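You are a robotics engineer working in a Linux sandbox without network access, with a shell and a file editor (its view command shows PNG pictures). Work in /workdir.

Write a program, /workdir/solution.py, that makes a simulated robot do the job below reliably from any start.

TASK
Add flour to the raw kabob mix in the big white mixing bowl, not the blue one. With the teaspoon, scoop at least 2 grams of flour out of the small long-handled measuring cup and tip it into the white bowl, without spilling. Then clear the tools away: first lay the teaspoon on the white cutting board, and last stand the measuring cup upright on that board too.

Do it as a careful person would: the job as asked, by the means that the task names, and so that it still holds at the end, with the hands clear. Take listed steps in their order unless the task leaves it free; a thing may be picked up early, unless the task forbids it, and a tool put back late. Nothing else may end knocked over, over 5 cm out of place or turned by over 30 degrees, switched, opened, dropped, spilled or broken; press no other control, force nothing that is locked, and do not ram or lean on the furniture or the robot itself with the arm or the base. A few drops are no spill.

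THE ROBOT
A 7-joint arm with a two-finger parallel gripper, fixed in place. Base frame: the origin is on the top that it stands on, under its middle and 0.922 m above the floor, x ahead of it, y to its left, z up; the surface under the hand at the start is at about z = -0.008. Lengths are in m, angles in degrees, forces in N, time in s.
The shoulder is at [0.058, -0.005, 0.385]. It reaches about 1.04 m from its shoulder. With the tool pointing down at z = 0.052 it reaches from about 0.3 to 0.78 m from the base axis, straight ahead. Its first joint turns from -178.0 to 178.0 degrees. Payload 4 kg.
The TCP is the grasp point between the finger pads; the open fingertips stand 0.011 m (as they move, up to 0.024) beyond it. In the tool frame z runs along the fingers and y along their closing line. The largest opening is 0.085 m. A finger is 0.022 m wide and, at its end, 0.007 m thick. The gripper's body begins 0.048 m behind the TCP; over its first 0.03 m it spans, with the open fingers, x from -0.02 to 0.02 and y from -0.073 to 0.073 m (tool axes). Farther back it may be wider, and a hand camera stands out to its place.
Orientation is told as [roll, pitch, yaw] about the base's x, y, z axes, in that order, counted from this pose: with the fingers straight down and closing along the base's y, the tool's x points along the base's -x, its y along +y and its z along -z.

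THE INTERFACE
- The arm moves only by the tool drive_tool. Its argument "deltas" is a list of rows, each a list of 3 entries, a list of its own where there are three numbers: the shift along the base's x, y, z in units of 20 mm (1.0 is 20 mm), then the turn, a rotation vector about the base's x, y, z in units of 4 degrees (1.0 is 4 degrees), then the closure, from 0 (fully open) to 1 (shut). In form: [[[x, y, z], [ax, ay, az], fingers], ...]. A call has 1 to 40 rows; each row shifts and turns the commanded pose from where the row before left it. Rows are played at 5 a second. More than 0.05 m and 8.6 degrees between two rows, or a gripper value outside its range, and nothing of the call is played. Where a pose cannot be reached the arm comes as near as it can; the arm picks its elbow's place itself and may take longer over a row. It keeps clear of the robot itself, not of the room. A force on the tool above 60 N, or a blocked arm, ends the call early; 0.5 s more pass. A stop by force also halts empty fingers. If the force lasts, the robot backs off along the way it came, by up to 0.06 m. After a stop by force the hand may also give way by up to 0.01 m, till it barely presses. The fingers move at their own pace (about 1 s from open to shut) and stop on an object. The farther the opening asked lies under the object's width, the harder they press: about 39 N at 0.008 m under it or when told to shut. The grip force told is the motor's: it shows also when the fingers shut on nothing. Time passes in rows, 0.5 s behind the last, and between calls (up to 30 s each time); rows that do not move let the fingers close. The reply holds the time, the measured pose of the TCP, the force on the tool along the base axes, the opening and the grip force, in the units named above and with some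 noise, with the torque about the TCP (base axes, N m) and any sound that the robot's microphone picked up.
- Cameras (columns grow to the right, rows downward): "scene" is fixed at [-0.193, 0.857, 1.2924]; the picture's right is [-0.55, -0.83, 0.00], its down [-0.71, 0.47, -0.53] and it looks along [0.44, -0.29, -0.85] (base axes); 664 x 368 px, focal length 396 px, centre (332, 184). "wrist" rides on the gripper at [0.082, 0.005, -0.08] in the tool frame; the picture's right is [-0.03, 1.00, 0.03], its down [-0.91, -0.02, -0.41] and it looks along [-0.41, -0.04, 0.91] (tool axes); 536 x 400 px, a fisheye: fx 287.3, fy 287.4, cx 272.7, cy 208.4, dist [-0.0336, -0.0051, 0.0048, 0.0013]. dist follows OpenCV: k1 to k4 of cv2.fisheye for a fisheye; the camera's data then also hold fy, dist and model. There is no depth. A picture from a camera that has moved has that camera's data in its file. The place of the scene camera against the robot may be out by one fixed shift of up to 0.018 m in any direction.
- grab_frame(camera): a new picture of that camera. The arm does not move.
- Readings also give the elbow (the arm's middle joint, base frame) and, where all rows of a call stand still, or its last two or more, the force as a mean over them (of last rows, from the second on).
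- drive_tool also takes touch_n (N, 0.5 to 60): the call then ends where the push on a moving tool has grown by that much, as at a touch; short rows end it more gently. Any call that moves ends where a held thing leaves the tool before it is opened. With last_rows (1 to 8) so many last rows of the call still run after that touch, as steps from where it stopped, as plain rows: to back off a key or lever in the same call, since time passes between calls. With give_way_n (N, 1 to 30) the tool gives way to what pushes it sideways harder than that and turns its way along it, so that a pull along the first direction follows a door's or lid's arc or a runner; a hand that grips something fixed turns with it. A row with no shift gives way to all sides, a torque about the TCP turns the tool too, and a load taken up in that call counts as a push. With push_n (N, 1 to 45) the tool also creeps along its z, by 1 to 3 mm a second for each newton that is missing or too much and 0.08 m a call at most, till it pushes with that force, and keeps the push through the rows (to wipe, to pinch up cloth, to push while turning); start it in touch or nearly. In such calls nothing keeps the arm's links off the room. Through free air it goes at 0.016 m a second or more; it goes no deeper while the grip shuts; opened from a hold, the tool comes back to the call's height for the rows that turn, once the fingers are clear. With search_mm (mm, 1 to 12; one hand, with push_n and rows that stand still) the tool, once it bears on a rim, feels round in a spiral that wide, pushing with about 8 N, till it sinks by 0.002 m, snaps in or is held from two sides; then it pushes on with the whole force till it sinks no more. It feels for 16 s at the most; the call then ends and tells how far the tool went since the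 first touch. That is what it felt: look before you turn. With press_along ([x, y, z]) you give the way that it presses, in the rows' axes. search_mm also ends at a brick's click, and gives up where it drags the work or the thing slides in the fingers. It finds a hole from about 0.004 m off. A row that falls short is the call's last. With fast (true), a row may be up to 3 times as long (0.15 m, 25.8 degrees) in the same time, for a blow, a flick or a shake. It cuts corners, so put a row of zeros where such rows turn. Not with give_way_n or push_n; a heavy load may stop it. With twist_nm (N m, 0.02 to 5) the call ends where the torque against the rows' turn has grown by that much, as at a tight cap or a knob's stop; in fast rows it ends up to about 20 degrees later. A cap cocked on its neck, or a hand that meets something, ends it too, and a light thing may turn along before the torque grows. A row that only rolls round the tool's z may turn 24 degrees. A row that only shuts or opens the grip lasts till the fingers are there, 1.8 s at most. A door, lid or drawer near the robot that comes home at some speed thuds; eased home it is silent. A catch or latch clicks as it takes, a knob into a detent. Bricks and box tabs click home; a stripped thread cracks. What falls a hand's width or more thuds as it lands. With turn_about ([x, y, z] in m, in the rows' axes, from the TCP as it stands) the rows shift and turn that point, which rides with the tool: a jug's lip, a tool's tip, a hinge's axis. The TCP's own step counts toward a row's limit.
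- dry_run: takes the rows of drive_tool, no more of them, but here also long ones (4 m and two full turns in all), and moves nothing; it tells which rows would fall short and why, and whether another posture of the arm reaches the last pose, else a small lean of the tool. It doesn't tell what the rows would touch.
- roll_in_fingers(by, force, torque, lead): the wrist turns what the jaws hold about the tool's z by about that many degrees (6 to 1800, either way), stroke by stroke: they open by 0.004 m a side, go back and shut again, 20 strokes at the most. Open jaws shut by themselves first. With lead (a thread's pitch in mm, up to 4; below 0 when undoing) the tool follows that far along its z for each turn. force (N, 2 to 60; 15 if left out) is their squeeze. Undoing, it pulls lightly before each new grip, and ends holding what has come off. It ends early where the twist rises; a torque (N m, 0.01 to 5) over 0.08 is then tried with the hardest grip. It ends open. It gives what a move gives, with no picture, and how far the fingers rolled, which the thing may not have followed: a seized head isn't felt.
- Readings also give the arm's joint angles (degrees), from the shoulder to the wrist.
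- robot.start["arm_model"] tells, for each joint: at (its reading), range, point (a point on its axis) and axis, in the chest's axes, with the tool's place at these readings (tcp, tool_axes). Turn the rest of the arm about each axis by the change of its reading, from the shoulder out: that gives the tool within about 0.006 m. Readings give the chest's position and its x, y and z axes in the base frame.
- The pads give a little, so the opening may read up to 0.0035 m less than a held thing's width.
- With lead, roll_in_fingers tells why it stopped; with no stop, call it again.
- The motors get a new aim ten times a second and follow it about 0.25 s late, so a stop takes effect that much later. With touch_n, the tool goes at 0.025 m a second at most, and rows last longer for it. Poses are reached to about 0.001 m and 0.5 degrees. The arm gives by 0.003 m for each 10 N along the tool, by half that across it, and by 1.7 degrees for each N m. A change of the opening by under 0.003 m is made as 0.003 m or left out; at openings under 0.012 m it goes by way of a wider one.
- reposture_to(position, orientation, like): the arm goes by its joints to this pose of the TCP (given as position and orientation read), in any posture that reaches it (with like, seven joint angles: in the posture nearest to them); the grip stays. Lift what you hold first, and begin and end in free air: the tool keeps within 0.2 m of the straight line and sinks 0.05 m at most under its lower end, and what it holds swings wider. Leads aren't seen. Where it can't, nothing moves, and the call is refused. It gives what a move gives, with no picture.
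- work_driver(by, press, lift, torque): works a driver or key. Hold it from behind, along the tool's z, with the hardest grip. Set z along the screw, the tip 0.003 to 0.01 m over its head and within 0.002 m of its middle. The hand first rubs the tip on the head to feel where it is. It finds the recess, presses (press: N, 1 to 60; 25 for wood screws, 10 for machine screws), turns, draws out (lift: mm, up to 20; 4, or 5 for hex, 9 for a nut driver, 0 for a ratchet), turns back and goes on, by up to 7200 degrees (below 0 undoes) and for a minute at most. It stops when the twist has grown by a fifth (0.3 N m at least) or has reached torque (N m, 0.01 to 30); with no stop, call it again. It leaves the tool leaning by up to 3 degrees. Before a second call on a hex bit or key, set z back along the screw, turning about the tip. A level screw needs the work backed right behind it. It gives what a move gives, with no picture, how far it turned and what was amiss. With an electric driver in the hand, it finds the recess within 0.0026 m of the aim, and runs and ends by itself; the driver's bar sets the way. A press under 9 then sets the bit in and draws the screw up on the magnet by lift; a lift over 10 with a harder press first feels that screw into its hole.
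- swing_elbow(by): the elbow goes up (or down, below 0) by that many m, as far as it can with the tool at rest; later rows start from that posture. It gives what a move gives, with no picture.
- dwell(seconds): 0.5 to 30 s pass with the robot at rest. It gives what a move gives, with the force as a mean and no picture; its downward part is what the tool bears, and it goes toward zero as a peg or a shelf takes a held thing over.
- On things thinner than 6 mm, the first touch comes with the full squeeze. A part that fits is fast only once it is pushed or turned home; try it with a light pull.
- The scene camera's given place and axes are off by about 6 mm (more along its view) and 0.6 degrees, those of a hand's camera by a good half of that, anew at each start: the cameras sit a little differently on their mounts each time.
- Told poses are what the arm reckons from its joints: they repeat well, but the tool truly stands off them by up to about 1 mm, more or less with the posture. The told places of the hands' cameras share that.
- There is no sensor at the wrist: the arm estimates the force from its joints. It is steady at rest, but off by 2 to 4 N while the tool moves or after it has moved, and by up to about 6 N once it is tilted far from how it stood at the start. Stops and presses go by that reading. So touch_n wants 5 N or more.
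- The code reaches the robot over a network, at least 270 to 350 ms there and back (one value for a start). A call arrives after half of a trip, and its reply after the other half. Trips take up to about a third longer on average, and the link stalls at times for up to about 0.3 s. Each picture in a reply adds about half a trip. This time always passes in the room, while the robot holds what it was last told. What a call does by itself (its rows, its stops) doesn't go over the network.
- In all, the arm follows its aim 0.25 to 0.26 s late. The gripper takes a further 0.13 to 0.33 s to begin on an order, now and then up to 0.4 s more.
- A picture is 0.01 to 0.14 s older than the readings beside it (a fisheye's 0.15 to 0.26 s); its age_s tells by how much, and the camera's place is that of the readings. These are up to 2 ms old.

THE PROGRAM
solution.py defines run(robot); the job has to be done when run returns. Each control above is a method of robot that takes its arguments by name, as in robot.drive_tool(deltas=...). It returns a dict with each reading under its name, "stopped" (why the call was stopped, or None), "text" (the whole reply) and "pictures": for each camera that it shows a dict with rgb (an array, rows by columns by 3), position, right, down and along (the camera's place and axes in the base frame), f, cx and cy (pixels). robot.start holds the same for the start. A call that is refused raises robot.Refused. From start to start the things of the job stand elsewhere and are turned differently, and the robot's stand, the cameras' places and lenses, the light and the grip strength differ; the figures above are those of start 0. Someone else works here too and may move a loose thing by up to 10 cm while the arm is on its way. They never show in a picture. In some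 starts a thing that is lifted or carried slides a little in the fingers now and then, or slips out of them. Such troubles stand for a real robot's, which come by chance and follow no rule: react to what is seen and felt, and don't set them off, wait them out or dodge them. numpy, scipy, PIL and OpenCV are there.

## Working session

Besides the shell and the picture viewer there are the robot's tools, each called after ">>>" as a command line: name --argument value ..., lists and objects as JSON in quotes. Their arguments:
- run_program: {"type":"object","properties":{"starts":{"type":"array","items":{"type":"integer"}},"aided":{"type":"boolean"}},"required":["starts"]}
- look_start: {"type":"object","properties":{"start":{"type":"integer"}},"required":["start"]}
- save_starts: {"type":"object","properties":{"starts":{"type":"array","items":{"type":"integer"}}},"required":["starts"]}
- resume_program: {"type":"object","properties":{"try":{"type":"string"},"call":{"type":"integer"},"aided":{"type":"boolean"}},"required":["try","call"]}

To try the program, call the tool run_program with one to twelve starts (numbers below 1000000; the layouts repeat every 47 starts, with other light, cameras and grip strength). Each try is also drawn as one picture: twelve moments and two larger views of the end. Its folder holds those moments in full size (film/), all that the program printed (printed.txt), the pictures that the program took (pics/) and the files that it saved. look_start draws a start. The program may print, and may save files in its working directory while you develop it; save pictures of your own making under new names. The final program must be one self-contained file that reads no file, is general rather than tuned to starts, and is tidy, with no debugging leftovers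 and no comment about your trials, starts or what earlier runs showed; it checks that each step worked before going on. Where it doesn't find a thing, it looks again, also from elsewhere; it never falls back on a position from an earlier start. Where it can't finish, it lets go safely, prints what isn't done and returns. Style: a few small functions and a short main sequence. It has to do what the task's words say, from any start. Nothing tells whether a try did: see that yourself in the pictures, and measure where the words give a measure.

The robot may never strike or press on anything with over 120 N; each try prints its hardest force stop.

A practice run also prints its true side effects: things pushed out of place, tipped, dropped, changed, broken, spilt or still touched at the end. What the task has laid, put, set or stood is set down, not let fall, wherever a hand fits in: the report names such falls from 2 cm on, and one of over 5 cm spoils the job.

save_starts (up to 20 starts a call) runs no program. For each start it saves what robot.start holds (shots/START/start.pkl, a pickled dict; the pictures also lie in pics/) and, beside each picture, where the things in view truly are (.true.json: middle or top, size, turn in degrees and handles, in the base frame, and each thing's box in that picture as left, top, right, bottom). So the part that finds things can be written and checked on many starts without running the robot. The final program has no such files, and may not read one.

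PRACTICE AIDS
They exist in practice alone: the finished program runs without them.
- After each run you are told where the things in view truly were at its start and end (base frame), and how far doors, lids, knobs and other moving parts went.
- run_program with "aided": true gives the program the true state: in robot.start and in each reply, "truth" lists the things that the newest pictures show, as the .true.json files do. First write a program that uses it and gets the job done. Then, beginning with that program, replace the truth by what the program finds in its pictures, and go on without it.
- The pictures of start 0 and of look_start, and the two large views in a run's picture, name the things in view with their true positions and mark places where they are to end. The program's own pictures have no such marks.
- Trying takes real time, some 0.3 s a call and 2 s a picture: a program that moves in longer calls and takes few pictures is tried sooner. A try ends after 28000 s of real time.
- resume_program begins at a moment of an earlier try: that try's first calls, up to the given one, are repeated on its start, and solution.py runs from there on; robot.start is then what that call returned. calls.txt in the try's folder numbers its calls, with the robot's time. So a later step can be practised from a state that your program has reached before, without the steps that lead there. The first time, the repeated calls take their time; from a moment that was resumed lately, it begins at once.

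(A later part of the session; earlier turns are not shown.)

```bash
cd /workdir && cat dev/p3.py
```

```text
# ---------------------------------------------------------------- motion

OPEN = 0.085
# Balls (x, y, z, radius) that enclose the hand and its camera.
HAND = np.array([[0, 0, 0.02, 0.025], [0, 0.04, 0.06, 0.03], [0, -0.04, 0.06, 0.03], [0, 0, 0.11, 0.045],
                 [0.08, 0, 0.09, 0.03], [0.02, 0, 0.17, 0.07], [0, 0, 0.24, 0.05], [0, 0, 0.31, 0.06]])


def strides(way):
    """The shifts and the turns from each frame of a way to the next."""
    turns = Rotation.from_matrix(way[1:, :3, :3] @ way[:-1, :3, :3].swapaxes(1, 2)).as_rotvec(degrees=True)
    return np.diff(way[:, :3, 3], axis=0), turns


class Arm:
    """Moves the hand within the arm's limits, clear of the furniture and of the things that stand about."""

    def __init__(self, robot):
        model = robot.start["arm_model"]
        joints = np.array([*model["point"][1::2], model["tcp"]])
        self.links = norm(np.diff(joints, axis=0), axis=1)
        self.shoulder = joints[0] + robot.start["chest position"]
        self.robot, self.reading, self.opening = robot, robot.start, OPEN
        self.aim, self.counter, self.obstacles = self.hand, None, []

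    @property
    def hand(self):
        roll, pitch, yaw = self.reading["orientation"]
        return frame(*self.reading["position"], yaw + 180, -pitch, -roll)

    @property
    def gap(self):
        return self.reading["finger_gap"]

    @property
    def height(self):
        return self.aim[2, 3] - self.counter[2, 3]

    @property
    def cruise(self):
        """The height at which the hand, and the load in it when it is shut, pass over all that stands on the counter."""
        return 0.21 if self.opening else 0.27

    def outward(self, place):
        return bearing(place[:3, 3] - self.shoulder)

    def polar(self, hands, by_wrist=True):
        """Radius, swing and height of the wrist (or the fingers) from the shoulder, and the hand's twist, pitch and roll."""
        place = hands[..., :3, 3] + hands[..., :3, 2] * self.links[2] * by_wrist - self.shoulder
        angles = wrap(bearing(hands[..., 0]) - bearing(place)), -np.degrees(np.arcsin(hands[..., 2, 0])), bearing(hands[..., 2, 2:0:-1])
        return norm(place[..., :2], axis=-1), bearing(place), place[..., 2], *angles

    def between(self, first, last, count, by_wrist=True):
        """The way from one hand frame to another that leads the wrist (or the fingers) round the shoulder."""
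        ends = zip(self.polar(first, by_wrist), self.polar(last, by_wrist))
        radius, swing, height, *angles = (np.linspace(*pair, count + 1, axis=-1) for pair in ends)
        return frame(*self.shoulder, swing) @ frame(radius, 0, height, *angles) @ frame(z=-self.links[2] * by_wrist)

    def posture(self, hands):
        """The seven joint angles with the elbow up."""
        (upper, fore, _), (radius, swing, height, *_) = self.links, self.polar(hands)
        elbow = np.arccos(np.clip((radius ** 2 + height ** 2 - upper ** 2 - fore ** 2) / (2 * upper * fore), -1, 1))
        lift = np.degrees(np.arctan2(radius, height) - np.arctan2(fore * np.sin(elbow), upper + fore * np.cos(elbow)))
        rest = inv(frame(heading=swing, pitch=lift + np.degrees(elbow))) @ hands @ frame(pitch=180)
        roll = wrap(2 * bearing(rest[..., 2])) / 2
        rest = frame(heading=-roll) @ rest
        bend, twist = bearing(rest[..., [2, 0], 2]), bearing(rest[..., 1, [1, 0]])
        return np.array([swing, lift, 0 * swing, np.degrees(elbow), -roll, bend, -twist])

    def strain(self, ways):
        """By how many degrees each way (a row of hand frames) brings the wrist too near straight or twists it too far."""
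        *_, bend, twist = self.posture(ways)
        return np.maximum(10 - bend.min(-1), 0) + np.maximum(abs(twist).max(-1) - 150, 0)

    def clearance(self, points):
        """How far the points are from the things that stand about."""
        nearest = np.ones(points.shape[:-1])
        for top in (top for thing in self.obstacles if thing.at is not None for top in thing.points()[::2]):
            nearest = np.minimum(nearest, norm(np.maximum(points - top, [-np.inf, -np.inf, 0]), axis=-1))
        return nearest

    def room(self, hands):
        """The least margin that each hand frame leaves, with a degree of joint travel counted as some mm."""
        radius, swing, height, twist, _, _ = self.polar(hands)
        span, bend = np.hypot(radius, height), self.posture(hands)[5]
        margins = [self.links[:2].sum() - 0.004 - span, span - 0.26,
                   (93 - abs(swing)) * 0.003, (114 - abs(bend)) * 0.003, (160 - abs(twist)) * 0.001]
        balls = apply(hands, HAND[:, :3])
        along, back, up = np.moveaxis(apply(inv(self.counter), balls), -1, 0)
        cupboards, sill = np.interp(up, [0.3, 0.45, 0.8], [0.25, 0.1, -0.04]) - back, 0.85 - along
        return np.min(margins + [(gap - HAND[:, 3]).min(-1) for gap in (up, cupboards, sill, self.clearance(balls))], 0)

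    def best(self, ways, cost, per_strain=0.0003):
        """The index of the way that is cheap, has room and strains the wrist little."""
        room = self.room(ways).min(1) if len(ways) else np.zeros(1)
        if room.max() <= 0:
            raise Trouble("the hand has no room")
        cost = np.ravel(cost) - np.minimum(room, 0.025) + per_strain * self.strain(ways)
        return np.argmin(np.where(room > 0, cost, np.inf))

    def drive(self, *hands, shift=0.03, turn=6, **touch):
        """Goes through the hand frames in strides of that size. Returns whether a touch that was asked for ended it."""
        way = [self.aim]
        for hand in hands:
            whole = 10 * norm(strides(self.between(way[-1], hand, 10)), axis=-1).max(1)
            way += list(self.between(way[-1], hand, int(max(whole / [shift, turn])) + 1)[1:])
        for first in range(0, len(way) - 1, 40):
            part = np.array(way[first:first + 41])
            rows = [[(move / 0.02).tolist(), (swivel / 4).tolist(), 1 - self.opening / OPEN] for move, swivel in zip(*strides(part))]
            self.reading, self.aim = self.robot.drive_tool(deltas=rows, **touch), part[-1]
            stopped = self.reading["stopped"]
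            if stopped or norm(self.hand[:3, 3] - self.aim[:3, 3]) > 0.006 or abs(self.hand - self.aim).max() > 0.06:
                self.aim = self.hand
                if touch and stopped and "force" in stopped:
                    return True
                raise Trouble(stopped or "the arm fell short")
        return False

    def aloft(self, hand):
        """The hand frame lifted to the cruising height, and drawn in as far as reach and cupboards need."""
        inward, = choices(np.arange(0, 0.25, 0.01))
        share, (x, y, _) = np.linspace(0.25, 1, 4), -unit(self.outward(hand))
        ways = frame(inward * x * share, inward * y * share, max(self.counter[2, 3] + self.cruise - hand[2, 3], 0) * share) @ hand
        return ways[np.argmax(np.minimum(self.room(ways), 0.015).sum(1) - 0.05 * inward[:, 0]), -1]

    def rise(self):
        if self.height < self.cruise - 0.02:
            self.drive(self.aloft(self.aim))

    def reposture(self, hand):
        """Goes by the joints to the hand frame, with the elbow up. Returns whether the robot found a way."""
        _, swing, _, twist, pitch, roll = map(float, self.polar(hand))
        try:
            self.reading = self.robot.reposture_to(position=hand[:3, 3].tolist(), like=self.posture(hand).tolist(),
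                                                   orientation=[-roll, -pitch, wrap(swing + twist + 180)])
        except self.robot.Refused:
            return False
        self.aim = self.hand if self.reading["stopped"] else hand
        if self.reading["stopped"]:
            raise Trouble(self.reading["stopped"])
        return True

    def travel(self, hand):
        """Goes up, across at once or else in stages, and down to the hand frame."""
        self.rise()
        above = self.aloft(hand)
        if not self.reposture(above):
            for stage in self.between(self.aim, above, 4)[1:]:
                if not self.reposture(stage):
                    self.drive(stage)
        if not np.allclose(above, hand):
            self.drive(hand)

    def creep(self, *hands):
        """Goes slowly through hand frames where it is to touch nothing."""
        if self.drive(*hands, shift=0.005, touch_n=8):
            raise Trouble("the hand met something")

    def lower(self, hand):
        """Goes down till it feels the surface. Returns how far over the hand frame that was."""
        for _ in range(3):
            if not self.drive(frame(z=-0.012) @ hand, shift=0.002, touch_n=7):
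                raise Trouble("no surface was felt")
            if self.hand[2, 3] < hand[2, 3] + 0.004:
                break
        return self.hand[2, 3] - hand[2, 3]

    def grip(self, opening):
        self.opening = min(opening, OPEN)
        self.reading = self.robot.drive_tool(deltas=[[[0, 0, 0], [0, 0, 0], 1 - self.opening / OPEN]] * 2)

    def outline(self):
        """Corner points of the fingertips and of the links behind them."""
        half = self.gap / 2
        tip = [(half - 0.002, -0.025), (half + 0.01, -0.025), (half - 0.002, 0.02), (half + 0.016, 0.02)]
        links = [(half - 0.004, 0.012), (half + 0.02, 0.012), (0, 0.05), (0.078, 0.055), (0, 0.09), (0.078, 0.09)]
        return [apply(self.hand, [[x, side * y, z] for x in (-width, width) for y, z in corners])
                for side in (1, -1) for width, corners in ((0.013, tip), (0.021, links))]
```

```bash
cd /workdir && cat dev/p4.py
```

```text
# ---------------------------------------------------------------- the job

LEAST_GRAMS, AMPLE_GRAMS = 2.0, 3.5
BOARD_TOP = frame(z=0.011)
APPROACH = frame(z=np.array([0.06, 0]))
# Where the counter is looked at (board axes), from how far, and with what turn, lean and tilt of the camera.
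SURVEY = [(0.05, -0.03, 0.42, -15, -10, 0), (0.36, -0.04, 0.33, 45, 0, 22), (0.42, -0.22, 0.33, 25, 15, -22),
          (0.50, -0.02, 0.33, -10, -25, 0), (0.45, -0.16, 0.33, -45, 0, 22), (0.75, -0.10, 0.42, -60, -10, -10)]
# The same for a thing that has left its place, counted from there.
SECOND_LOOK = [(0, 0.07, 0.34, 30, 0, 15), (0, 0, 0.34, 0, -25, 0), (0, -0.07, 0.34, -30, 0, -15)]
# The spoon's tip through the cup: mm ahead of the cup's axis, mm over its foot, and the spoon's pitch.
SCOOP = np.array([[-3, 62, 58], [-4, 25, 60], [-3, 4, 60], [10, 4, 49], [23, 4, 39], [26, 15, 30], [28, 30, 17],
                  [28, 48, 2], [20, 66, -5]])


class Thing:
    """A thing's outline, the headings and the blur at which to look for it, and how it was last seen to lie."""

    def __init__(self, name, shape, headings, blur):
        self.name, self.shape, self.headings, self.blur = name, shape, headings, blur
        self.at, self.size, self.roll, self.lost = None, 1.0, 0.0, True

    @property
    def pitch(self):
        return -np.degrees(np.arcsin(self.at[2, 0]))

    @property
    def leans(self):
        return abs(self.pitch) > 5

    def points(self):
        return apply(self.at, np.concatenate(self.shape) * self.size)


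def spoon_grips(lean, roll=0, heading=0):
    """Hand frames, in the spoon's axes, that pinch the handle with the fingertips' rear corners on the counter."""
    return frame(-0.009, 0, 0, heading, 0, roll) @ frame(-0.011, pitch=-lean) @ frame(0.011, 0, 0.0235)


class Job:
    def __init__(self, robot):
        self.robot, self.arm = robot, Arm(robot)
        self.spoon = Thing("teaspoon", SPOON, range(0, 360, 3), 0.75)
        self.cup = Thing("measuring cup", CUP, range(0, 360, 3), 1.0)
        self.bowl = Thing("white bowl", BOWL, [0], 2.5)
        self.arm.obstacles = [self.cup, self.bowl]
        self.eye, = apply(inv(self.arm.hand), [robot.start["pictures"]["wrist"]["position"]])
        self.mount, self.board = np.eye(4), None
        self.held = self.hold = self.taken_from = None
        self.grams, self.spoon_is_full, self.furrows = 0.0, False, []

    # Looking

    def snap(self, load_hidden=True):
        view = View(self.robot.grab_frame(camera="wrist")["pictures"]["wrist"], self.mount, self.arm.outline())
        if self.held:
            self.held.at = self.arm.hand @ inv(self.hold)
            if load_hidden:
                view.hide(self.held.points(), 0.006)
        return view

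    def look_at(self, place, distance, turn, lean=0, tilt=0):
        """A view of the place, from as near to that side as the hand can get."""
        turns, leans, tilts = choices(range(-120, 121, 15), range(-30, 31, 5), range(-30, 31, 10))
        hands = (frame(*place[:3, 3], self.arm.outward(place), lean + leans, tilt + tilts)
                 @ frame(0, 0, distance, turn + turns, -12) @ frame(*-self.eye))
        with suppress(Trouble):
            self.arm.travel(hands[self.arm.best(hands, abs(turns) * 0.0002 + np.hypot(leans, tilts) * 0.001), 0])
        return self.snap()

    def scan(self):
        return [self.look_at(self.arm.counter @ frame(x, y), *how) for x, y, *how in SURVEY]

    def survey(self):
        """Finds the board, learns the counter's height and the camera's mount, and looks for the things beside the board."""
        for swing in (0, 20, -40):
            if swing:
                self.arm.drive(frame(heading=swing) @ self.arm.aim)
            scene = View(self.robot.grab_frame(camera="scene")["pictures"]["scene"])
            board = find_board([scene, self.snap()] if swing else [scene], (frame(), (-1.2, 1.2), (-1.2, 1.2)), range(0, 180, 2))
            if board is not None:
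                break
        else:
            raise Trouble("the cutting board is not to be seen")
        self.arm.counter = board
        views = self.scan()
        self.mount, height = calibrate(views, grid(board, (0.24, 0.7), (-0.4, 0.15), 0.001))
        for view in views:
            view.camera = view.told @ self.mount
        closer = find_board(views[:1], (board @ frame(z=height) @ BOARD_TOP, (-0.4, 0.4), (-0.4, 0.4)), range(-10, 11))
        self.arm.counter = board @ frame(z=height) if closer is None else closer @ inv(BOARD_TOP)
        for thing in (self.bowl, self.cup, self.spoon):
            self.spot(thing, views)

    def candidates(self, thing, views, within):
        """Likely frames on the counter and, for a thing that has left its place, on bare board, within that distance."""
        zone = self.arm.counter, (0.22, 0.9 if thing is self.bowl else 0.75), (-0.42, 0.16)
        frames = search(views, thing.shape, zone, thing.headings, thing.blur)
        if thing.at is None:
            return frames[:4]
        groups = [frames]
        if self.board:
            frames = search(views, thing.shape, (self.board.top, (-0.2, 0.2), (-0.16, 0.12)), thing.headings, thing.blur)
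            groups.append(frames[self.board.depth(self.board.bare, frames[:, :3, 3]) > 0.006])
        return [at for frames in groups for at in frames[norm(frames[:, :2, 3] - thing.at[:2, 3], axis=1) < within][:4]]

    def spot(self, thing, views, within=np.inf):
        """Whether the views show the thing anywhere, and a spoon that was lost over the cup also on its rim."""
        spread = np.array([0.002, 0.002, 0, 2 * (thing is not self.bowl), 0, 0, 0.012]) * max(thing.blur, 1)
        found = [fit(views, thing.shape, at, 1.0, spread, thing.blur) for at in self.candidates(thing, views, within)]
        if thing is self.spoon and self.hold is not None and norm((inv(self.cup.at) @ thing.at @ frame(0.05))[:2, 3]) < 0.06:
            found += fits_on_rim(views, self.cup.at, bearing(thing.at[:, 0]), thing.size)
        for score, at, size in sorted(found, key=lambda result: -result[0]):
            if score > 0.2 and not (thing is self.bowl and is_blue(views, apply(at, np.concatenate(BOWL)))):
                thing.at, thing.size, thing.lost = at, size, False
                return True
        return False

    def seek(self, thing):
        """Looks for the thing from three sides of its last place, and then all over the counter."""
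        thing.lost = True
        if thing.at is not None:
            last = frame(*thing.at[:2, 3], self.arm.counter[2, 3], self.arm.outward(thing.at))
            self.spot(thing, [self.look_at(last @ frame(x, y), *how) for x, y, *how in SECOND_LOOK], within=0.15)
        if thing.lost and not self.spot(thing, self.scan()):
            raise Trouble(f"the {thing.name} is not to be seen")

    def check(self, thing, view):
        """Whether the thing is seen about where it is thought to be. If so, its frame is made more exact."""
        if thing is self.bowl:
            shape, spread, least = BOWL, [0.01, 0.01, 0, 0, 0, 0, 0], 0.22
        elif thing is self.cup:
            shape, spread, least = [np.concatenate(CUP[side::2]) for side in (0, 1)], [0.004, 0.004, 0, 3, 0, 0, 0], 0.22
        elif thing.leans:
            shape, spread, least = HANDLE, [0.003, 0.003, 0, 2, 0, 0, 0], 0.11
        else:
            shape, spread, least = SPOON, [0.003, 0.003, 0, 2, 0, 10, 0.015], 0.11
        score, at, size = fit([view], shape, thing.at, thing.size, spread, max(thing.blur, 1))
        if score > least:
            thing.at = frame(*at[:3, 3], bearing(at[:, 0]), thing.pitch) @ frame(y=-0.008 * at[2, 1])
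            thing.size, thing.roll = size, np.degrees(at[2, 1])
        return score > least

    def insist(self, thing):
        thing.lost = not self.check(thing, self.snap())
        if thing.lost:
            raise Trouble(f"the {thing.name} is not where it was")

    def check_hold(self, view):
        """Whether the spoon is seen about where the fingers are thought to hold it. If so, the hold is made more exact."""
        self.check_gap()
        score, at, _ = fit([view], [np.concatenate(HEAD)], self.spoon.at, self.spoon.size, [0.007, 0.001, 0.0007, 1, 1.2, 2, 0], 1)
        if score > 0.17:
            self.spoon.at, self.hold = at, inv(at) @ self.arm.hand
        return score > 0.17

    def see_board(self):
        top = self.arm.counter @ BOARD_TOP
        self.board = Board(top, [self.look_at(top @ frame(x, -0.07), 0.34, -15) for x in (-0.08, 0.1)])

    # Taking and putting down

    def check_gap(self):
        if self.arm.gap < 0.002:
            raise Trouble("the fingers are empty")

    def reach_for(self, thing, grip):
        """Brings the open hand over the thing, looks again, and returns the hand frame for the grip."""
        self.arm.travel(APPROACH[0] @ thing.at @ grip)
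        self.insist(thing)
        return thing.at @ grip

    def lift(self, thing):
        """Shuts the fingers on the thing, if it is still between them, and lifts it."""
        self.insist(thing)
        self.arm.grip(0)
        self.check_gap()
        hold = inv(thing.at) @ self.arm.hand
        self.held, self.hold, self.taken_from = thing, hold @ frame(y=inv(hold)[1, 3]), thing.at
        self.arm.obstacles = [other for other in (self.cup, self.bowl) if other is not thing]
        self.arm.drive(APPROACH[0] @ self.arm.aim, shift=0.008)
        self.check_gap()

    def carry(self, hand):
        """Takes the load to the hand frame low over the counter if that way is free, and else up and across."""
        arm, way = self.arm, self.arm.between(self.arm.aim, hand, 12, by_wrist=False)[1:]
        load = apply(way @ inv(self.hold), np.concatenate(self.held.shape) * [1, 1, 0])
        if arm.room(way).min() > 0 and arm.clearance(load).min() > 0.01 and arm.strain(way) < 10:
            arm.drive(*way, shift=0.02)
        else:
            arm.travel(hand)
        self.check_gap()

    def let_go(self):
        """Opens the fingers a little, draws them straight up if they are low, and opens them wide."""
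        self.arm.grip(self.arm.gap + 0.014)
        self.held, self.spoon_is_full, self.arm.obstacles = None, False, [self.cup, self.bowl]
        self.arm.drive(frame(z=np.clip(0.11 - self.arm.height, 0, 0.06)) @ self.arm.aim, shift=0.012)
        self.arm.grip(OPEN)

    def put_down(self, place, on_board=False):
        """Sets the held thing down by feel, draws the fingers up and sees that it stays there."""
        thing, hand = self.held, place @ self.hold
        self.carry(APPROACH[0] @ hand)
        if on_board and not self.board.is_unchanged(self.snap()):
            self.board = None
            raise Trouble("the board is not as it was")
        self.arm.lower(hand)
        thing.at = place
        self.let_go()
        if not self.check(thing, self.snap()):
            self.seek(thing)
        if norm(thing.at[:3, 3] - place[:3, 3]) > 0.025:
            raise Trouble(f"the {thing.name} did not stay where it was put")

    def level_spoon(self, grip):
        """Presses lightly on the flat end of the handle, so that a spoon that lies rolled comes to lie level."""
        press = self.spoon.at @ frame(-0.04, 0, 0.004) @ grip
        if abs(self.spoon.roll) > 6 and self.arm.room(press) > 0:
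            self.arm.grip(0.003)
            self.arm.drive(frame(z=0.014) @ press, shift=0.012)
            self.arm.lower(press)
            self.arm.opening = 0.05
            self.arm.drive(frame(z=0.03) @ press, APPROACH[0] @ self.spoon.at @ grip, shift=0.016)
            self.insist(self.spoon)

    def take_spoon(self):
        """Takes the spoon from behind with a leaning hand or, where the arm cannot do that, in any way."""
        lean, roll, heading = choices(range(4, 41, 4), (0, -4, 4, -10, 10), (0, 180))
        grips = frame(z=-0.007 * self.spoon.leans) @ spoon_grips(lean, roll, heading)
        awkward = (lean < 24) | (abs(roll) > 4) | (heading > 0)
        cost = 0.2 * awkward + 0.001 * abs(lean - np.where(awkward, 16, 32)) + 0.003 * abs(roll)
        grip = grips[self.arm.best(APPROACH @ self.spoon.at @ grips, cost), 0]
        self.reach_for(self.spoon, grip)
        self.level_spoon(grip)
        self.arm.grip(0.024)
        self.arm.drive(frame(z=0.018) @ self.spoon.at @ grip, shift=0.012)
        if self.spoon.leans:
            self.arm.creep(self.spoon.at @ grip)
        elif self.arm.lower(self.spoon.at @ grip) > 0.005:
            raise Trouble("the fingers came down on something")
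        self.arm.drive(frame(z=0.0007) @ self.arm.aim)
        self.lift(self.spoon)
        if self.spoon.leans:
            self.empty_spoon()

    def empty_spoon(self):
        """Tips back into the cup what a spoon that leaned on it has brought along."""
        turn, = choices(range(-60, 61, 15))
        share, pitch = np.linspace(0, 1, 12), self.spoon.pitch
        ways = frame(*self.cup.at[:3, 3] + 0.06 * UP, bearing(self.spoon.at[:, 0]) + share * turn, pitch + share * (78 - pitch)) @ self.tip()
        self.arm.drive(*ways[self.arm.best(ways, abs(turn) * 0.0002)], shift=0.01, turn=4)

    def spoon_is_well_held(self):
        """Whether the fingers hold the handle from behind, at the right place and by its edges."""
        off = self.hold @ inv(spoon_grips(32))
        return (abs(off[:3, 3]) < [0.012, 0.005, 0.005]).all() and abs(off[:3, :3] - np.eye(3)).max() < 0.25 and self.arm.gap > 0.004

    def turn_spoon(self):
        """Lays the held spoon on a clear part of the counter, so that it can be taken from behind."""
        x, y, heading = choices(np.arange(0.3, 0.62, 0.03), np.arange(-0.3, 0.1, 0.03), range(0, 360, 15))
        places = self.arm.counter @ frame(x, y, 0, heading)
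        line = apply(places[:, 0], [[along, 0, 0] for along in np.linspace(-0.07, 0.07, 5)])
        along, back, _ = np.moveaxis(apply(inv(self.arm.counter), line), -1, 0)
        board, edge, stand = along - 0.24, np.maximum(along - 0.32, back + 0.16), norm(line, axis=-1) - 0.25
        clear = np.min([self.arm.clearance(line) - 0.02, board, edge, stand], (0, 2))
        cost = 0.03 * norm(places[:, 0, :3, 3] - self.arm.aim[:3, 3], axis=1) - 2 * np.minimum(clear, 0.03)
        places, cost = places[clear > 0], cost[clear > 0]
        ways = np.concatenate([APPROACH @ places @ self.hold, APPROACH @ places @ spoon_grips(32)], 1)
        self.put_down(places[self.arm.best(ways, cost), 0])

    # Spooning

    def tip(self):
        """The hand's frame in the axes of the spoon's tip."""
        return frame(-0.07 * self.spoon.size, 0, -0.011) @ self.hold

    def scoop(self):
        """Draws the spoon through the flour and lifts it out level. Returns False if the spoon sits too badly for that."""
        arm = self.arm
        turn, roll, swing = choices(range(-140, 141, 10), (0, 8, 16, 24), (0, 25))
        x, z, pitch = (np.interp(np.linspace(0, 8, 33), range(9), column) for column in SCOOP.T)
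        steep, side = np.clip(pitch / 35, 0, 1), np.sign(turn)
        tips = (frame(heading=arm.outward(self.cup.at) + turn - side * swing * (1 - steep))
                @ frame(x * self.cup.size / 1000, 0, z / 1000, 0, pitch) @ frame(z=-0.003, roll=-side * roll * steep) @ frame(z=0.003))
        cost = roll * 0.0015 + swing * 0.0002 + sum(np.maximum(50 - abs(turn - furrow), 0) * 0.0004 for furrow in self.furrows)
        best = arm.best(frame(*self.cup.at[:3, 3]) @ tips[:, ::4] @ self.tip(), cost, per_strain=0.001)
        arm.travel(frame(*self.cup.at[:3, 3]) @ tips[best, 0] @ self.tip())
        if not (self.check_hold(self.snap(load_hidden=False)) and self.spoon_is_well_held()):
            return False
        self.insist(self.cup)
        self.furrows.append(turn[best])
        hands = frame(*self.cup.at[:3, 3]) @ tips[best] @ self.tip()
        arm.creep(*hands[:5])
        arm.drive(*hands[5:], shift=0.005, turn=2.5)
        return True

    def way_to_pour(self):
        """Hand frames that carry the level spoon over the bowl, and those that then tip it."""
        arm, out = self.arm, self.arm.outward(self.bowl.at)
        turn, roll, swing, short = choices(range(-140, 141, 20), range(-60, 61, 30), range(-80, 81, 40), (0, 0.03, -0.03))
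        share = np.linspace(0, 1, 9)
        height = np.interp(share, [0, 0.25, 0.6, 1], [0.165, 0.15, 0.105, 0.095])
        pour = (frame(*self.bowl.at[:3, 3], out)
                @ frame(-short, 0, height, turn + swing * share, share * (83 - roll ** 2 / 225) - 5, roll * share) @ self.tip())
        raised = frame(z=pour[0, 0, 2, 3] - arm.aim[2, 3]) @ arm.aim
        carry = arm.between(raised, pour[:, 0], 6)[:, 1:]
        cost = abs(roll) * 0.0002 + abs(swing) * 0.0001 + abs(short) * 0.3 + abs(arm.polar(pour[:, :1])[3] - arm.polar(raised)[3]) * 0.0001
        pour = pour[arm.best(np.concatenate([carry, pour], 1), cost, per_strain=0.001)]
        return [raised, pour[0]], pour

    def pour(self):
        """Carries the flour to the bowl, tips it in and counts what has left the spoon there."""
        carry, pour = self.way_to_pour()
        self.arm.drive(*carry, shift=0.014, turn=4)
        view, aimed_at = self.snap(load_hidden=False), self.bowl.at
        self.check_hold(view)
        if not self.check(self.bowl, view):
            self.arm.drive(self.arm.aloft(self.arm.aim), shift=0.014)
            self.spot(self.bowl, [view, self.snap()])
            raise Trouble("the white bowl is not where it was")
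        if norm(self.bowl.at[:3, 3] - aimed_at[:3, 3]) < 0.012:
            full = self.heap_colours(view)
            self.arm.drive(*pour[1:], shift=0.012, turn=5)
            self.arm.drive(*[frame(z=0.015) @ pour[-1], pour[-1]] * 3, *pour[::-1])
            self.check_gap()
            self.grams += weigh(full, self.heap_colours(self.snap()))
            self.spoon_is_full = False

    def heap_colours(self, view):
        return view.colours(grid(self.spoon.at @ frame(z=0.016), (0.015, 0.08), (-0.018, 0.018), 0.0005))[0]

    # The steps

    def add_flour(self):
        for _ in range(16):
            if not self.held:
                self.take_spoon()
            elif self.spoon_is_full:
                self.pour()
            elif self.grams >= AMPLE_GRAMS:
                break
            elif self.spoon_is_well_held() and self.scoop():
                self.spoon_is_full = True
            else:
                self.turn_spoon()
        if self.grams < LEAST_GRAMS or self.spoon_is_full:
            raise Trouble("the spoon brings up too little")

    def lay_spoon(self):
        """Lays the spoon on bare board, toward the far end, which leaves the near end to the cup."""
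        if not self.held:
            self.take_spoon()
        x, y, heading = choices(np.arange(-0.18, 0.14, 0.01), np.arange(-0.14, 0, 0.01), range(0, 360, 10))
        places = self.board.top @ frame(x, y, 0, heading)
        with_fingers = np.r_[np.concatenate(SPOON)[::4], [[-0.015, 0.02, 0], [-0.015, -0.02, 0]]]
        clear = self.board.depth(self.board.bare, apply(places[:, 0], with_fingers)).min(1)
        cost = 0.1 * x[:, 0] - 3 * np.minimum(clear, 0.022)
        places, cost = places[clear > 0], cost[clear > 0]
        self.put_down(places[self.arm.best(APPROACH @ places @ self.hold, cost), 0], on_board=True)
        self.board = None

    def plan_cup(self, grips):
        """The grip and the place on the board that leave most room round the cup's foot, its handle and the fingers."""
        board = self.board
        x, y, heading = choices(np.arange(-0.14, 0.14, 0.02), np.arange(-0.14, -0.06, 0.006), range(0, 360, 15))
        places = board.top @ frame(x, y, 0, heading)
        clear = (board.depth(board.bare, apply(places[:, 0], [[0, 0, 0], [0.06, 0, 0], [0.095, 0, 0]])) - [0.03, 0.005, 0]).min(1)
        places, clear = places[clear > 0], clear[clear > 0]
        spot, grip = np.indices((len(places), len(grips))).reshape(2, -1)
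        hands = places[spot] @ grips[grip]
        fingers = board.depth(board.open, apply(hands[:, 0], [[0, 0.042, -0.01], [0, -0.042, -0.01]])).min(1) - 0.006
        cost = 0.05 * norm(hands[:, 0, :2, 2], axis=1) - 3 * np.minimum(clear[spot], 0.018) - 2 * np.minimum(fingers, 0.012)
        best = self.arm.best(hands if self.held else np.concatenate([self.cup.at @ grips[grip], hands], 1), cost)
        return grips[grip[best], 0], places[spot[best], 0]

    def stand_cup(self):
        if not self.held:
            side, heading, lean = choices((0, 180), (0, -22, 22, -45, 45), range(-24, 25, 6))
            hand = self.reach_for(self.cup, self.plan_cup(frame(0, 0, 0.028, side + heading, lean))[0])
            self.arm.creep(frame(z=0.04) @ hand, hand)
            self.lift(self.cup)
        self.put_down(self.plan_cup(self.hold[None, None])[1], on_board=True)

    def get_ready(self):
        """Frees the hand unless it holds something, and looks for whatever is not known to be in its place."""
        if self.held:
            self.arm.grip(0)
            self.held.at, self.held.lost = self.arm.hand @ inv(self.hold), self.arm.gap < 0.002
        if not self.held or self.held.lost:
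            self.let_go()
        for thing in (self.bowl, self.cup, self.spoon):
            if thing.lost:
                self.seek(thing)
        if not self.board:
            self.see_board()

    def attempt(self, step):
        """Does a step, anew after each trouble. Returns whether it worked in the end."""
        for _ in range(10):
            try:
                if step != self.survey:
                    self.get_ready()
                step()
                return True
            except Trouble as trouble:
                print("Trouble:", trouble)
        return False

    def withdraw(self):
        """Puts back what is still held and lifts the hand clear."""
        with suppress(Trouble):
            if self.held:
                self.put_down(self.taken_from)
            if self.arm.counter is not None:
                self.arm.rise()


def run(robot):
    job = Job(robot)
    steps = {"finding the things": job.survey, "adding the flour": job.add_flour,
             "laying the teaspoon on the board": job.lay_spoon, "standing the cup on the board": job.stand_cup}
    for number, step in enumerate(steps.values()):
        if not job.attempt(step):
            print("Not done:", ", ".join(list(steps)[number:]))
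            break
    job.withdraw()
```

```bash
cd /workdir && cat dev/harness.py dev/off.py dev/sh.py dev/t17.py dev/sm.sh; ls runs/021*
```

```text
# ---- development harness
import builtins, pickle, time, traceback, sys
np.set_printoptions(precision=3, suppress=True, linewidth=200)
_f = open('dbg.txt', 'w'); _log = []; _T = {}; _J = []; _last = []
_N = {'teaspoon': 'teaspoon', 'measuring cup': 'measuring cup of flour', 'white bowl': 'mixing bowl'}
def print(*a): builtins.print(*a, file=_f, flush=True)
def _true(thing):
    t = _T.get(_N[thing.name])
    if t is None: return None, 1
    s = t['size'][0] / (.252 if 'bowl' in thing.name else .14)
    return frame(*t['centre'][:2], t['centre'][2] - t['size'][2] / 2, t['yaw']) @ frame(-.0345 * s * ('cup' in thing.name)), s
def _err(thing):
    F, s = _true(thing)
    if thing.at is None: return None
    if F is None: return (inv(_J[0].arm.counter) @ thing.at)[:2, 3], round(float(thing.size), 3)
    e = inv(F) @ thing.at
    return (e[:3, 3] * 1000).round(1).tolist(), round(float(bearing(e[:, 0])), 1), round(float(thing.size - s), 3)
def _wrap(owner, name, after):
    f = getattr(owner, name) if owner else globals()[name]
    def g(*a, **k):
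        r = f(*a, **k); q = after(r, *a, **k)
        return r if q is None else q
    setattr(owner, name, g) if owner else globals().__setitem__(name, g)
def _stack(): return [s.name for s in traceback.extract_stack() if hasattr(Job, s.name) and s.name != 'snap']
def _snap(v, j, **k):
    _J[:] = [j]; st = _stack()
    _log.append(dict(tag='/'.join(st[-3:]), stack=st, pic=v.picture, hand=j.arm.hand, gap=j.arm.gap, truth=dict(_T), mount=j.mount, counter=j.arm.counter, clear=np.packbits(v.clear > 0),
                     held=j.held and j.held.name, hold=j.hold, est={t.name: (t.at, t.size) for t in (j.spoon, j.cup, j.bowl)}))
    print('#%d' % (len(_log) - 1), _log[-1]['tag'], j.arm.reading['time_s'], np.round(j.arm.reading['joint angles']).astype(int), j.arm.gap)
def _seen(what):
    def after(r, j, thing, *a, **k):
        print('   ', what, thing.name, bool(r), np.round(sorted(_last)[::-1][:3], 2), _err(thing), round(float(thing.roll))); _last.clear()
        F, s = _true(thing)
        if OVERRIDE and F is not None and (not r or norm((inv(F) @ thing.at)[:2, 3]) > 0.008):
            far = thing.at is None or norm((inv(F) @ thing.at)[:2, 3]) > 0.012
            if what == 'check' and far:
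                if r: print('    !!! FALSE YES')
                return False
            print('    !!! OVERRIDE'); thing.at, thing.size, thing.lost = F, s, False
            return True
    return after
def _hold(r, j, v):
    t = _T.get('teaspoon'); off = j.hold @ inv(spoon_grips(32))
    print('    hold', np.round(_last, 2), (off[:3, 3] * 1000).round(1), Rotation.from_matrix(off[:3, :3]).as_euler('ZYX', degrees=True).round(1),
          t and ((apply(inv(j.spoon.at), [t['centre']])[0] - [0, 0, .007]) * 1000).round(1), t and round(t['tilt'] - np.degrees(np.arccos(j.spoon.at[2, 2])), 1)); _last.clear()
_wrap(Job, 'snap', _snap); _wrap(Job, 'spot', _seen('spot')); _wrap(Job, 'check', _seen('check')); _wrap(Job, 'check_hold', _hold)
_wrap(None, 'fit', lambda r, *a, **k: _last.append(float(r[0])))
_wrap(None, 'calibrate', lambda r, *a: print('    calib', (r[0][:3, 3] * 1000).round(1), round(r[1], 4), _T and _T['cutting board']['foot_top_z'][0]))
_wrap(None, 'weigh', lambda r, *a: print('    weigh', round(float(r), 2)))
_wrap(Board, 'is_unchanged', lambda r, b, v: print('    unchanged', round((plain(v, b.points)[1] & b.bare).sum() / max(1, (plain(v, b.points)[0] & b.bare).sum()), 2), b.bare.sum()))
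_wrap(Arm, 'lower', lambda r, *a: print('    lower', round(r * 1000, 1)))
_wrap(Arm, 'best', lambda r, a, ways, *b, **k: None if _stack()[-1] == 'look_at' else print('    best', _stack()[-1], 'room', int(a.room(ways[r]).min() * 1000), a.posture(ways[r])[4:, [0, -1]].T.round().tolist()))
_wrap(Job, 'survey', lambda r, j: print('    board', _T and ((apply(inv(j.arm.counter), [_T['cutting board']['centre']])[0] * 1000).round(), round(float(bearing(j.arm.counter[:, 0])) - _T['cutting board']['yaw'], 1))))
class _Robot:
    def __init__(s, r): s.r = r; s.start = r.start; s.Refused = r.Refused; s.note(r.start)
    def note(s, r): _T.update({t['name']: t for t in r.get('truth') or [] if t['name'] in (*_N.values(), 'cutting board')})
    def __getattr__(s, n):
        def g(**k):
            try: r = getattr(s.r, n)(**k)
            except s.Refused as e: print('    REFUSED', n, e); raise
            s.note(r)
            if r.get('stopped') and 'as was asked' not in r['stopped']: print('    STOPPED', n, r['stopped'], r.get('joint angles'))
            for l in r['text'].split('\n'):
                if 'reach' in l or 'sound' in l or 'hear' in l: print('    TEXT', n, l[:200], r.get('joint angles'))
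            return r
        return g
_run = run
def run(robot):
    try: _run(_Robot(robot))
    except Exception: print(traceback.format_exc()); builtins.print('EXCEPTION')
    finally:
        pickle.dump(_log, open('log.pkl', 'wb')); print('END', _J and _J[0].arm.reading['time_s'], _J and _J[0].grams)
exec(open('/workdir/dev/p1.py').read()+open('/workdir/dev/p2.py').read()+open('/workdir/dev/p3.py').read()+open('/workdir/dev/p4.py').read())
import pickle,glob,sys,time
np.set_printoptions(precision=3,suppress=True,linewidth=200)
from mont import montage
def load(r): return pickle.load(open((r if '/' in r else '/workdir/runs/'+r)+'/log.pkl','rb'))
def view(l,mount=None):
    v=View(l['pic'],l['mount'] if mount is None else mount); v.clear=np.float32(np.unpackbits(l['clear']).reshape(v.clear.shape)); return v
def true(l,n):
    t=l['truth'][{'spoon':'teaspoon','cup':'measuring cup of flour','bowl':'mixing bowl'}[n]]; s=t['size'][0]/(.252 if n=='bowl' else .14)
    return frame(*t['centre'][:2],t['foot_top_z'][0],t['yaw'])@frame(-.0345*s*(n=='cup')),s
def draw(v,pts,k=1,im=None,col=(0,255,0)):
    im=cv2.resize(v.picture['rgb'],None,fx=k,fy=k,interpolation=cv2.INTER_CUBIC) if im is None else im
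    for p in v.project(pts): cv2.circle(im,tuple(int(round((c+.5)*k-.5)) for c in p),1 if k>1 else 0,col,-1)
    return im
def label(im,t): return cv2.putText(np.ascontiguousarray(np.uint8(im)),str(t),(3,13),0,0.45,(255,255,0))
import json
class Fake:
    class Refused(Exception): pass
    def __init__(s,n): s.start=pickle.load(open(f'/workdir/shots/{n}/start.pkl','rb'))
def layout(n):
    """A job with the true places of a saved start."""
    T=[]
    for f in glob.glob(f'/workdir/shots/{n}/pics/*.true.json'):
        J=json.load(open(f)); T+=J if isinstance(J,list) else J['things']
    l=dict(truth={t['name']:t for t in T}); j=Job(Fake(n)); j.arm.counter=board_of(l)
    for th,k in ((j.spoon,'spoon'),(j.cup,'cup'),(j.bowl,'bowl')): th.at,th.size=true(l,k)
    return j
def board_of(l):
    t=l['truth']['cutting board']; B=frame(*t['centre'][:2],t['foot_top_z'][0],t['yaw'])
    return B@frame(heading=180) if inv(B)[1,3]>0 else B
from off import *
L=load(sys.argv[1]); ids=eval(sys.argv[2]); nc=int(sys.argv[3]) if len(sys.argv)>3 else 3
ims=[label(L[i]['pic']['rgb'].copy(),'%d %s'%(i,L[i]['tag'])) for i in ids]
while len(ims)%nc: ims.append(ims[0]*0)
cv2.imwrite('m.png',np.vstack([np.hstack(ims[i:i+nc]) for i in range(0,len(ims),nc)])[...,::-1])
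from off import *
from multiprocessing import Pool
def one(r):
    out=[]
    for i,l in enumerate(load(r)):
        t=l['tag']
        if t.endswith('scoop/insist') or t.startswith('stand_cup') or (t.endswith('stand_cup/put_down') and not l['held']):
            v=view(l); at,size=l['est']['measuring cup']; S=[np.concatenate(CUP[side::2]) for side in (0, 1)]
            a=fit([v],CUP[:2],at,size,[.004,.004,0,0,0,0,0],1); b=fit([v],S,at,size,[.004,.004,0,3,0,0,0],1); c=fit([v],S,at@frame(.03*np.cos(i),.03*np.sin(i)),size,[.004,.004,0,3,0,0,0],1)
            e=lambda F:((inv(true(l,'cup')[0])@F)[:2,3]*1000).round(1).tolist()+[round(float(bearing((inv(true(l,'cup')[0])@F)[:,0])))] if l['truth'] else ''
            out.append('%s %d %s old %.2f new %.2f off %.2f %s %s'%(r[-11:],i,t[-18:],a[0],b[0],c[0],e(a[1]),e(b[1])))
    return out
cv2.setNumThreads(1)
with Pool(2) as p: print('\n'.join(sum(p.map(one,sorted(glob.glob('/workdir/runs/020*')+glob.glob('/workdir/runs/014*')),1),[])))
#!/bin/bash
# short summary of dbg logs
for d in /workdir/runs/$1; do echo "== $(basename $d) $(grep -e END $d/dbg.txt | cut -c1-16) w:$(grep weigh $d/dbg.txt | awk '{printf " %s",$2}') low:$(grep lower $d/dbg.txt | awk '{printf " %s",$2}') unch:$(grep unchanged $d/dbg.txt | awk '{printf " %s",$2}') z:$(grep calib $d/dbg.txt | sed 's/.*\]//')"; awk '/^#/{h=$1" "$2} /Trouble|Not done|STOPPED|REFUSED|TEXT|!!!|Error|False|File/{print "  ",h,substr($0,1,170)}' $d/dbg.txt; done
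runs/021_start12:
calls.txt
dbg.txt
film
film.png
log.pkl
pics
printed.txt
solution.py

runs/021_start16:
calls.txt
dbg.txt
film
film.png
log.pkl
pics
printed.txt
solution.py

runs/021_start17:
calls.txt
dbg.txt
film
film.png
log.pkl
pics
printed.txt
solution.py

runs/021_start19:
calls.txt
dbg.txt
film
film.png
log.pkl
pics
printed.txt
solution.py

runs/021_start21:
calls.txt
dbg.txt
film
film.png
log.pkl
pics
printed.txt
solution.py

runs/021_start27:
calls.txt
dbg.txt
film
film.png
log.pkl
pics
printed.txt
solution.py

runs/021_start48:
calls.txt
dbg.txt
film
film.png
log.pkl
pics
printed.txt
solution.py

runs/021_start7:
calls.txt
dbg.txt
film
film.png
log.pkl
pics
printed.txt
solution.py
```

```bash
cd /workdir && dev/sm.sh '021*' | cut -c1-220 | head -120
```

```text
== 021_start12 END 360.5 4.1333 w: 4.13 low: -0.7 0.6 0.5 0.5 unch: 0.98 0.95 z: -0.0027 {}
   #20 stand_cup/lift/insist     check measuring cup False [0.21] (array([ 0.452, -0.126]), 0.995) 0
   #20 stand_cup/lift/insist Trouble: the measuring cup is not where it was
   #25 stand_cup/lift/insist     check measuring cup False [0.21] (array([ 0.452, -0.126]), 0.997) 0
   #25 stand_cup/lift/insist Trouble: the measuring cup is not where it was
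   #30 stand_cup/lift/insist     check measuring cup False [0.21] (array([ 0.452, -0.126]), 0.996) 0
   #30 stand_cup/lift/insist Trouble: the measuring cup is not where it was
   #35 stand_cup/lift/insist     check measuring cup False [0.2] (array([ 0.452, -0.126]), 0.996) 0
   #35 stand_cup/lift/insist Trouble: the measuring cup is not where it was
== 021_start16 END 769.9 5.0620 w: 2.61 2.45 low: 0.7 -0.8 0.9 6.2 0.4 0.7 unch: 0.98 z: -0.0019 {}
   #9 take_spoon/lift/insist     STOPPED drive_tool stopped in row 5: the held thing left the tool; the commanded pose is now the measured one [57.0, 56.8, 7.2, 94.4, 15.1, 6.4, -33.8]
   #9 take_spoon/lift/insist Trouble: stopped in row 5: the held thing left the tool; the commanded pose is now the measured one
   #19 attempt/add_flour/pour     REFUSED reposture_to it found no way there; nothing moved
   #20 attempt/add_flour/scoop     REFUSED reposture_to it found no way there; nothing moved
   #21 add_flour/turn_spoon/put_down     check teaspoon False [0.1] (array([ 0.51, -0.09]), 1.024) -2
   #26 take_spoon/lift/insist     REFUSED reposture_to it found no way there; nothing moved
   #36 stand_cup/lift/insist     check measuring cup False [0.15] (array([ 0.451, -0.02 ]), 1.013) 0
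   #36 stand_cup/lift/insist Trouble: the measuring cup is not where it was
   #41 stand_cup/lift/insist     check measuring cup False [0.15] (array([ 0.452, -0.02 ]), 1.011) 0
   #41 stand_cup/lift/insist Trouble: the measuring cup is not where it was
   #46 stand_cup/lift/insist     check measuring cup False [0.16] (array([ 0.451, -0.021]), 1.011) 0
   #46 stand_cup/lift/insist Trouble: the measuring cup is not where it was
   #51 stand_cup/lift/insist     check measuring cup False [0.16] (array([ 0.451, -0.021]), 1.008) 0
   #51 stand_cup/lift/insist Trouble: the measuring cup is not where it was
   #56 stand_cup/lift/insist     check measuring cup False [0.15] (array([ 0.451, -0.021]), 1.008) 0
   #56 stand_cup/lift/insist Trouble: the measuring cup is not where it was
   #61 stand_cup/lift/insist     check measuring cup False [0.14] (array([ 0.45 , -0.021]), 1.011) 0
   #61 stand_cup/lift/insist Trouble: the measuring cup is not where it was
   #66 stand_cup/lift/insist     check measuring cup False [0.15] (array([ 0.452, -0.02 ]), 1.01) 0
   #66 stand_cup/lift/insist Trouble: the measuring cup is not where it was
   #71 stand_cup/lift/insist     check measuring cup False [0.16] (array([ 0.451, -0.02 ]), 1.011) 0
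   #71 stand_cup/lift/insist Trouble: the measuring cup is not where it was
   #76 stand_cup/lift/insist     check measuring cup False [0.15] (array([ 0.451, -0.021]), 1.009) 0
   #76 stand_cup/lift/insist Trouble: the measuring cup is not where it was
   #81 stand_cup/lift/insist     check measuring cup False [0.15] (array([ 0.451, -0.02 ]), 1.013) 0
   #81 stand_cup/lift/insist Trouble: the measuring cup is not where it was
   #81 stand_cup/lift/insist Not done: standing the cup on the board
== 021_start17 END 390.1 3.6990 w: 3.7 low: 0.7 0.7 -0.0 -0.6 0.8 0.2 1.4 0.3 0.9 unch: 0.99 0.89 z: -0.0054 {}
   #9 take_spoon/lift/insist     check teaspoon False [0.07] (array([ 0.39 , -0.231]), 0.986) 10
   #9 take_spoon/lift/insist Trouble: the teaspoon is not where it was
   #22 attempt/add_flour/pour     STOPPED reposture_to the held thing left the tool; the commanded pose is now the measured one [72.3, 47.2, 0.8, 69.9, -33.8, 45.8, 68.9]
   #22 attempt/add_flour/pour     TEXT reposture_to heard: thud [72.3, 47.2, 0.8, 69.9, -33.8, 45.8, 68.9]
   #22 attempt/add_flour/pour Trouble: the held thing left the tool; the commanded pose is now the measured one
== 021_start19 END 910.5 4.1655 w: 0.94 2.24 0.99 low: 1.2 0.1 0.2 0.2 0.2 0.3 0.3 0.2 0.3 -1.3 unch: 0.99 z: -0.0014 {}
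   #10 take_spoon/lift/insist     check teaspoon False [0.1] (array([0.338, 0.017]), 1.001) -4
   #10 take_spoon/lift/insist Trouble: the teaspoon is not where it was
   #15 take_spoon/lift/insist     check teaspoon False [0.1] (array([0.337, 0.017]), 1.0) 1
   #15 take_spoon/lift/insist Trouble: the teaspoon is not where it was
   #20 take_spoon/lift/insist     check teaspoon False [0.11] (array([0.337, 0.017]), 1.004) 2
   #20 take_spoon/lift/insist Trouble: the teaspoon is not where it was
   #25 take_spoon/lift/insist     check teaspoon False [0.11] (array([0.337, 0.017]), 1.005) 4
   #25 take_spoon/lift/insist Trouble: the teaspoon is not where it was
   #30 take_spoon/lift/insist     check teaspoon False [0.11] (array([0.337, 0.017]), 1.003) 3
   #30 take_spoon/lift/insist Trouble: the teaspoon is not where it was
   #42 attempt/add_flour/pour     REFUSED reposture_to it found no way there; nothing moved
   #46 attempt/add_flour/pour     REFUSED reposture_to it found no way there; nothing moved
   #56 stand_cup/lift/insist     check measuring cup False [0.11] (array([ 0.454, -0.001]), 1.005) 0
   #56 stand_cup/lift/insist Trouble: the measuring cup is not where it was
   #61 stand_cup/lift/insist     check measuring cup False [0.12] (array([ 0.453, -0.001]), 1.001) 0
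   #61 stand_cup/lift/insist Trouble: the measuring cup is not where it was
   #66 stand_cup/lift/insist     check measuring cup False [0.12] (array([ 0.453, -0.001]), 1.005) 0
   #66 stand_cup/lift/insist Trouble: the measuring cup is not where it was
   #71 stand_cup/lift/insist     check measuring cup False [0.12] (array([ 0.453, -0.   ]), 1.005) 0
   #71 stand_cup/lift/insist Trouble: the measuring cup is not where it was
   #76 stand_cup/lift/insist     check measuring cup False [0.12] (array([ 0.453, -0.001]), 1.005) 0
   #76 stand_cup/lift/insist Trouble: the measuring cup is not where it was
   #81 stand_cup/lift/insist     check measuring cup False [0.12] (array([ 0.454, -0.001]), 1.006) 0
   #81 stand_cup/lift/insist Trouble: the measuring cup is not where it was
   #86 stand_cup/lift/insist     check measuring cup False [0.11] (array([ 0.454, -0.001]), 1.004) 0
   #86 stand_cup/lift/insist Trouble: the measuring cup is not where it was
   #91 stand_cup/lift/insist     check measuring cup False [0.12] (array([ 0.453, -0.   ]), 1.006) 0
   #91 stand_cup/lift/insist Trouble: the measuring cup is not where it was
   #96 stand_cup/lift/insist     check measuring cup False [0.12] (array([ 0.453, -0.001]), 1.004) 0
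   #96 stand_cup/lift/insist Trouble: the measuring cup is not where it was
   #101 stand_cup/lift/insist     check measuring cup False [0.13] (array([ 0.454, -0.001]), 1.005) 0
   #101 stand_cup/lift/insist Trouble: the measuring cup is not where it was
   #101 stand_cup/lift/insist Not done: standing the cup on the board
== 021_start21 END 469.6 3.9954 w: 2.58 1.41 low: 1.1 0.4 -0.7 0.5 3.1 18.2 unch: 0.99 0.92 z: -0.0057 {}
   #13 take_spoon/lift/insist     REFUSED reposture_to it found no way there; nothing moved
   #27 stand_cup/lift/insist     check measuring cup False [0.19] (array([ 0.455, -0.032]), 0.993) 0
   #27 stand_cup/lift/insist Trouble: the measuring cup is not where it was
   #32 stand_cup/lift/insist     check measuring cup False [0.19] (array([ 0.456, -0.031]), 1.001) 0
   #32 stand_cup/lift/insist Trouble: the measuring cup is not where it was
   #37 stand_cup/lift/insist     check measuring cup False [0.2] (array([ 0.455, -0.032]), 0.995) 0
   #37 stand_cup/lift/insist Trouble: the measuring cup is not where it was
== 021_start27 END 489.6 2.7661 w: 2.77 low: -0.7 1.8 1.4 0.8 1.9 0.8 -0.6 0.8 1.4 -0.7 0.7 unch: z: -0.0048 {}
   #1 survey/scan/look_at     REFUSED reposture_to it found no way there; nothing moved
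   #8 take_spoon/reach_for/insist     STOPPED drive_tool stopped in row 2: the arm was blocked; the commanded pose is now the measured one [33.4, 58.3, -4.5, 101.0, -39.5, 32.5, 147.9]
   #8 take_spoon/reach_for/insist Trouble: stopped in row 2: the arm was blocked; the commanded pose is now the measured one
   #8 take_spoon/reach_for/insist     STOPPED drive_tool stopped in row 3: the arm was blocked; the commanded pose is now the measured one [33.7, 56.6, -4.3, 102.0, -38.8, 33.5, 146.7]
   #8 take_spoon/reach_for/insist Trouble: stopped in row 3: the arm was blocked; the commanded pose is now the measured one
   #8 take_spoon/reach_for/insist     STOPPED drive_tool stopped in row 4: the arm was blocked; the commanded pose is now the measured one [34.1, 54.5, -4.1, 103.0, -37.7, 35.2, 144.9]
   #8 take_spoon/reach_for/insist Trouble: stopped in row 4: the arm was blocked; the commanded pose is now the measured one
   #8 take_spoon/reach_for/insist     STOPPED drive_tool stopped in row 3: the arm was blocked; the commanded pose is now the measured one [33.9, 53.8, -4.1, 103.6, -37.4, 35.4, 144.7]
   #8 take_spoon/reach_for/insist Trouble: stopped in row 3: the arm was blocked; the commanded pose is now the measured one
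   #10 take_spoon/lift/insist     STOPPED drive_tool stopped in row 8: the held thing left the tool; the commanded pose is now the measured one [38.8, 51.2, -3.4, 103.4, -38.9, 35.8, 142.3]
   #10 take_spoon/lift/insist Trouble: stopped in row 8: the held thing left the tool; the commanded pose is now the measured one
   #11 get_ready/seek/look_at     REFUSED reposture_to it found no way there; nothing moved
   #11 get_ready/seek/look_at     REFUSED reposture_to it found no way there; nothing moved
   #19 take_spoon/lift/insist     STOPPED drive_tool stopped in row 4: the held thing left the tool; the commanded pose is now the measured one [76.3, 48.7, 2.5, 86.0, 25.5, 67.2, -140.5]
   #19 take_spoon/lift/insist Trouble: stopped in row 4: the held thing left the tool; the commanded pose is now the measured one
   #25 take_spoon/lift/insist     REFUSED reposture_to it found no way there; nothing moved
   #25 take_spoon/lift/insist     REFUSED reposture_to it found no way there; nothing moved
   #25 take_spoon/lift/insist     REFUSED reposture_to it found no way there; nothing moved
   #33 take_spoon/lift/insist     REFUSED reposture_to it found no way there; nothing moved
   #33 take_spoon/lift/insist     REFUSED reposture_to it found no way there; nothing moved
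   #33 take_spoon/lift/insist     REFUSED reposture_to it found no way there; nothing moved
   #35 add_flour/scoop/insist     STOPPED drive_tool stopped in row 6: the arm was blocked (upper arm on something outside); the commanded pose is now the measured one [10.1, 53.6, -23.8, 136.6, 119.5
   #35 add_flour/scoop/insist Trouble: stopped in row 6: the arm was blocked (upper arm on something outside); the commanded pose is now the measured one
   #35 add_flour/scoop/insist     REFUSED reposture_to it found no way there; nothing moved
   #35 add_flour/scoop/insist     REFUSED reposture_to it found no way there; nothing moved
   #35 add_flour/scoop/insist     REFUSED reposture_to it found no way there; nothing moved
   #35 add_flour/scoop/insist     REFUSED reposture_to it found no way there; nothing moved
   #35 add_flour/scoop/insist     TEXT drive_tool out of reach, approached as far as the arm can: row 2 (row 2: the arm would meet the robot's body; short by 0.005 m and 4.0 degrees) [75.1, 15.4, 19.2
   #35 add_flour/scoop/insist Trouble: the arm fell short
   #35 add_flour/scoop/insist     TEXT drive_tool out of reach, approached as far as the arm can: row 1 (row 1: the arm would meet the robot's body; short by 0.012 m and 0.0 degrees) [75.3, 14.7, 19.4
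   #35 add_flour/scoop/insist Trouble: the arm fell short
   #35 add_flour/scoop/insist     TEXT drive_tool out of reach, approached as far as the arm can: row 1 (row 1: the arm would meet the robot's body; short by 0.027 m and 0.0 degrees) [75.2, 14.7, 19.4
   #35 add_flour/scoop/insist Trouble: the arm fell short
   #35 add_flour/scoop/insist Not done: adding the flour, laying the teaspoon on the board, standing the cup on the board
```

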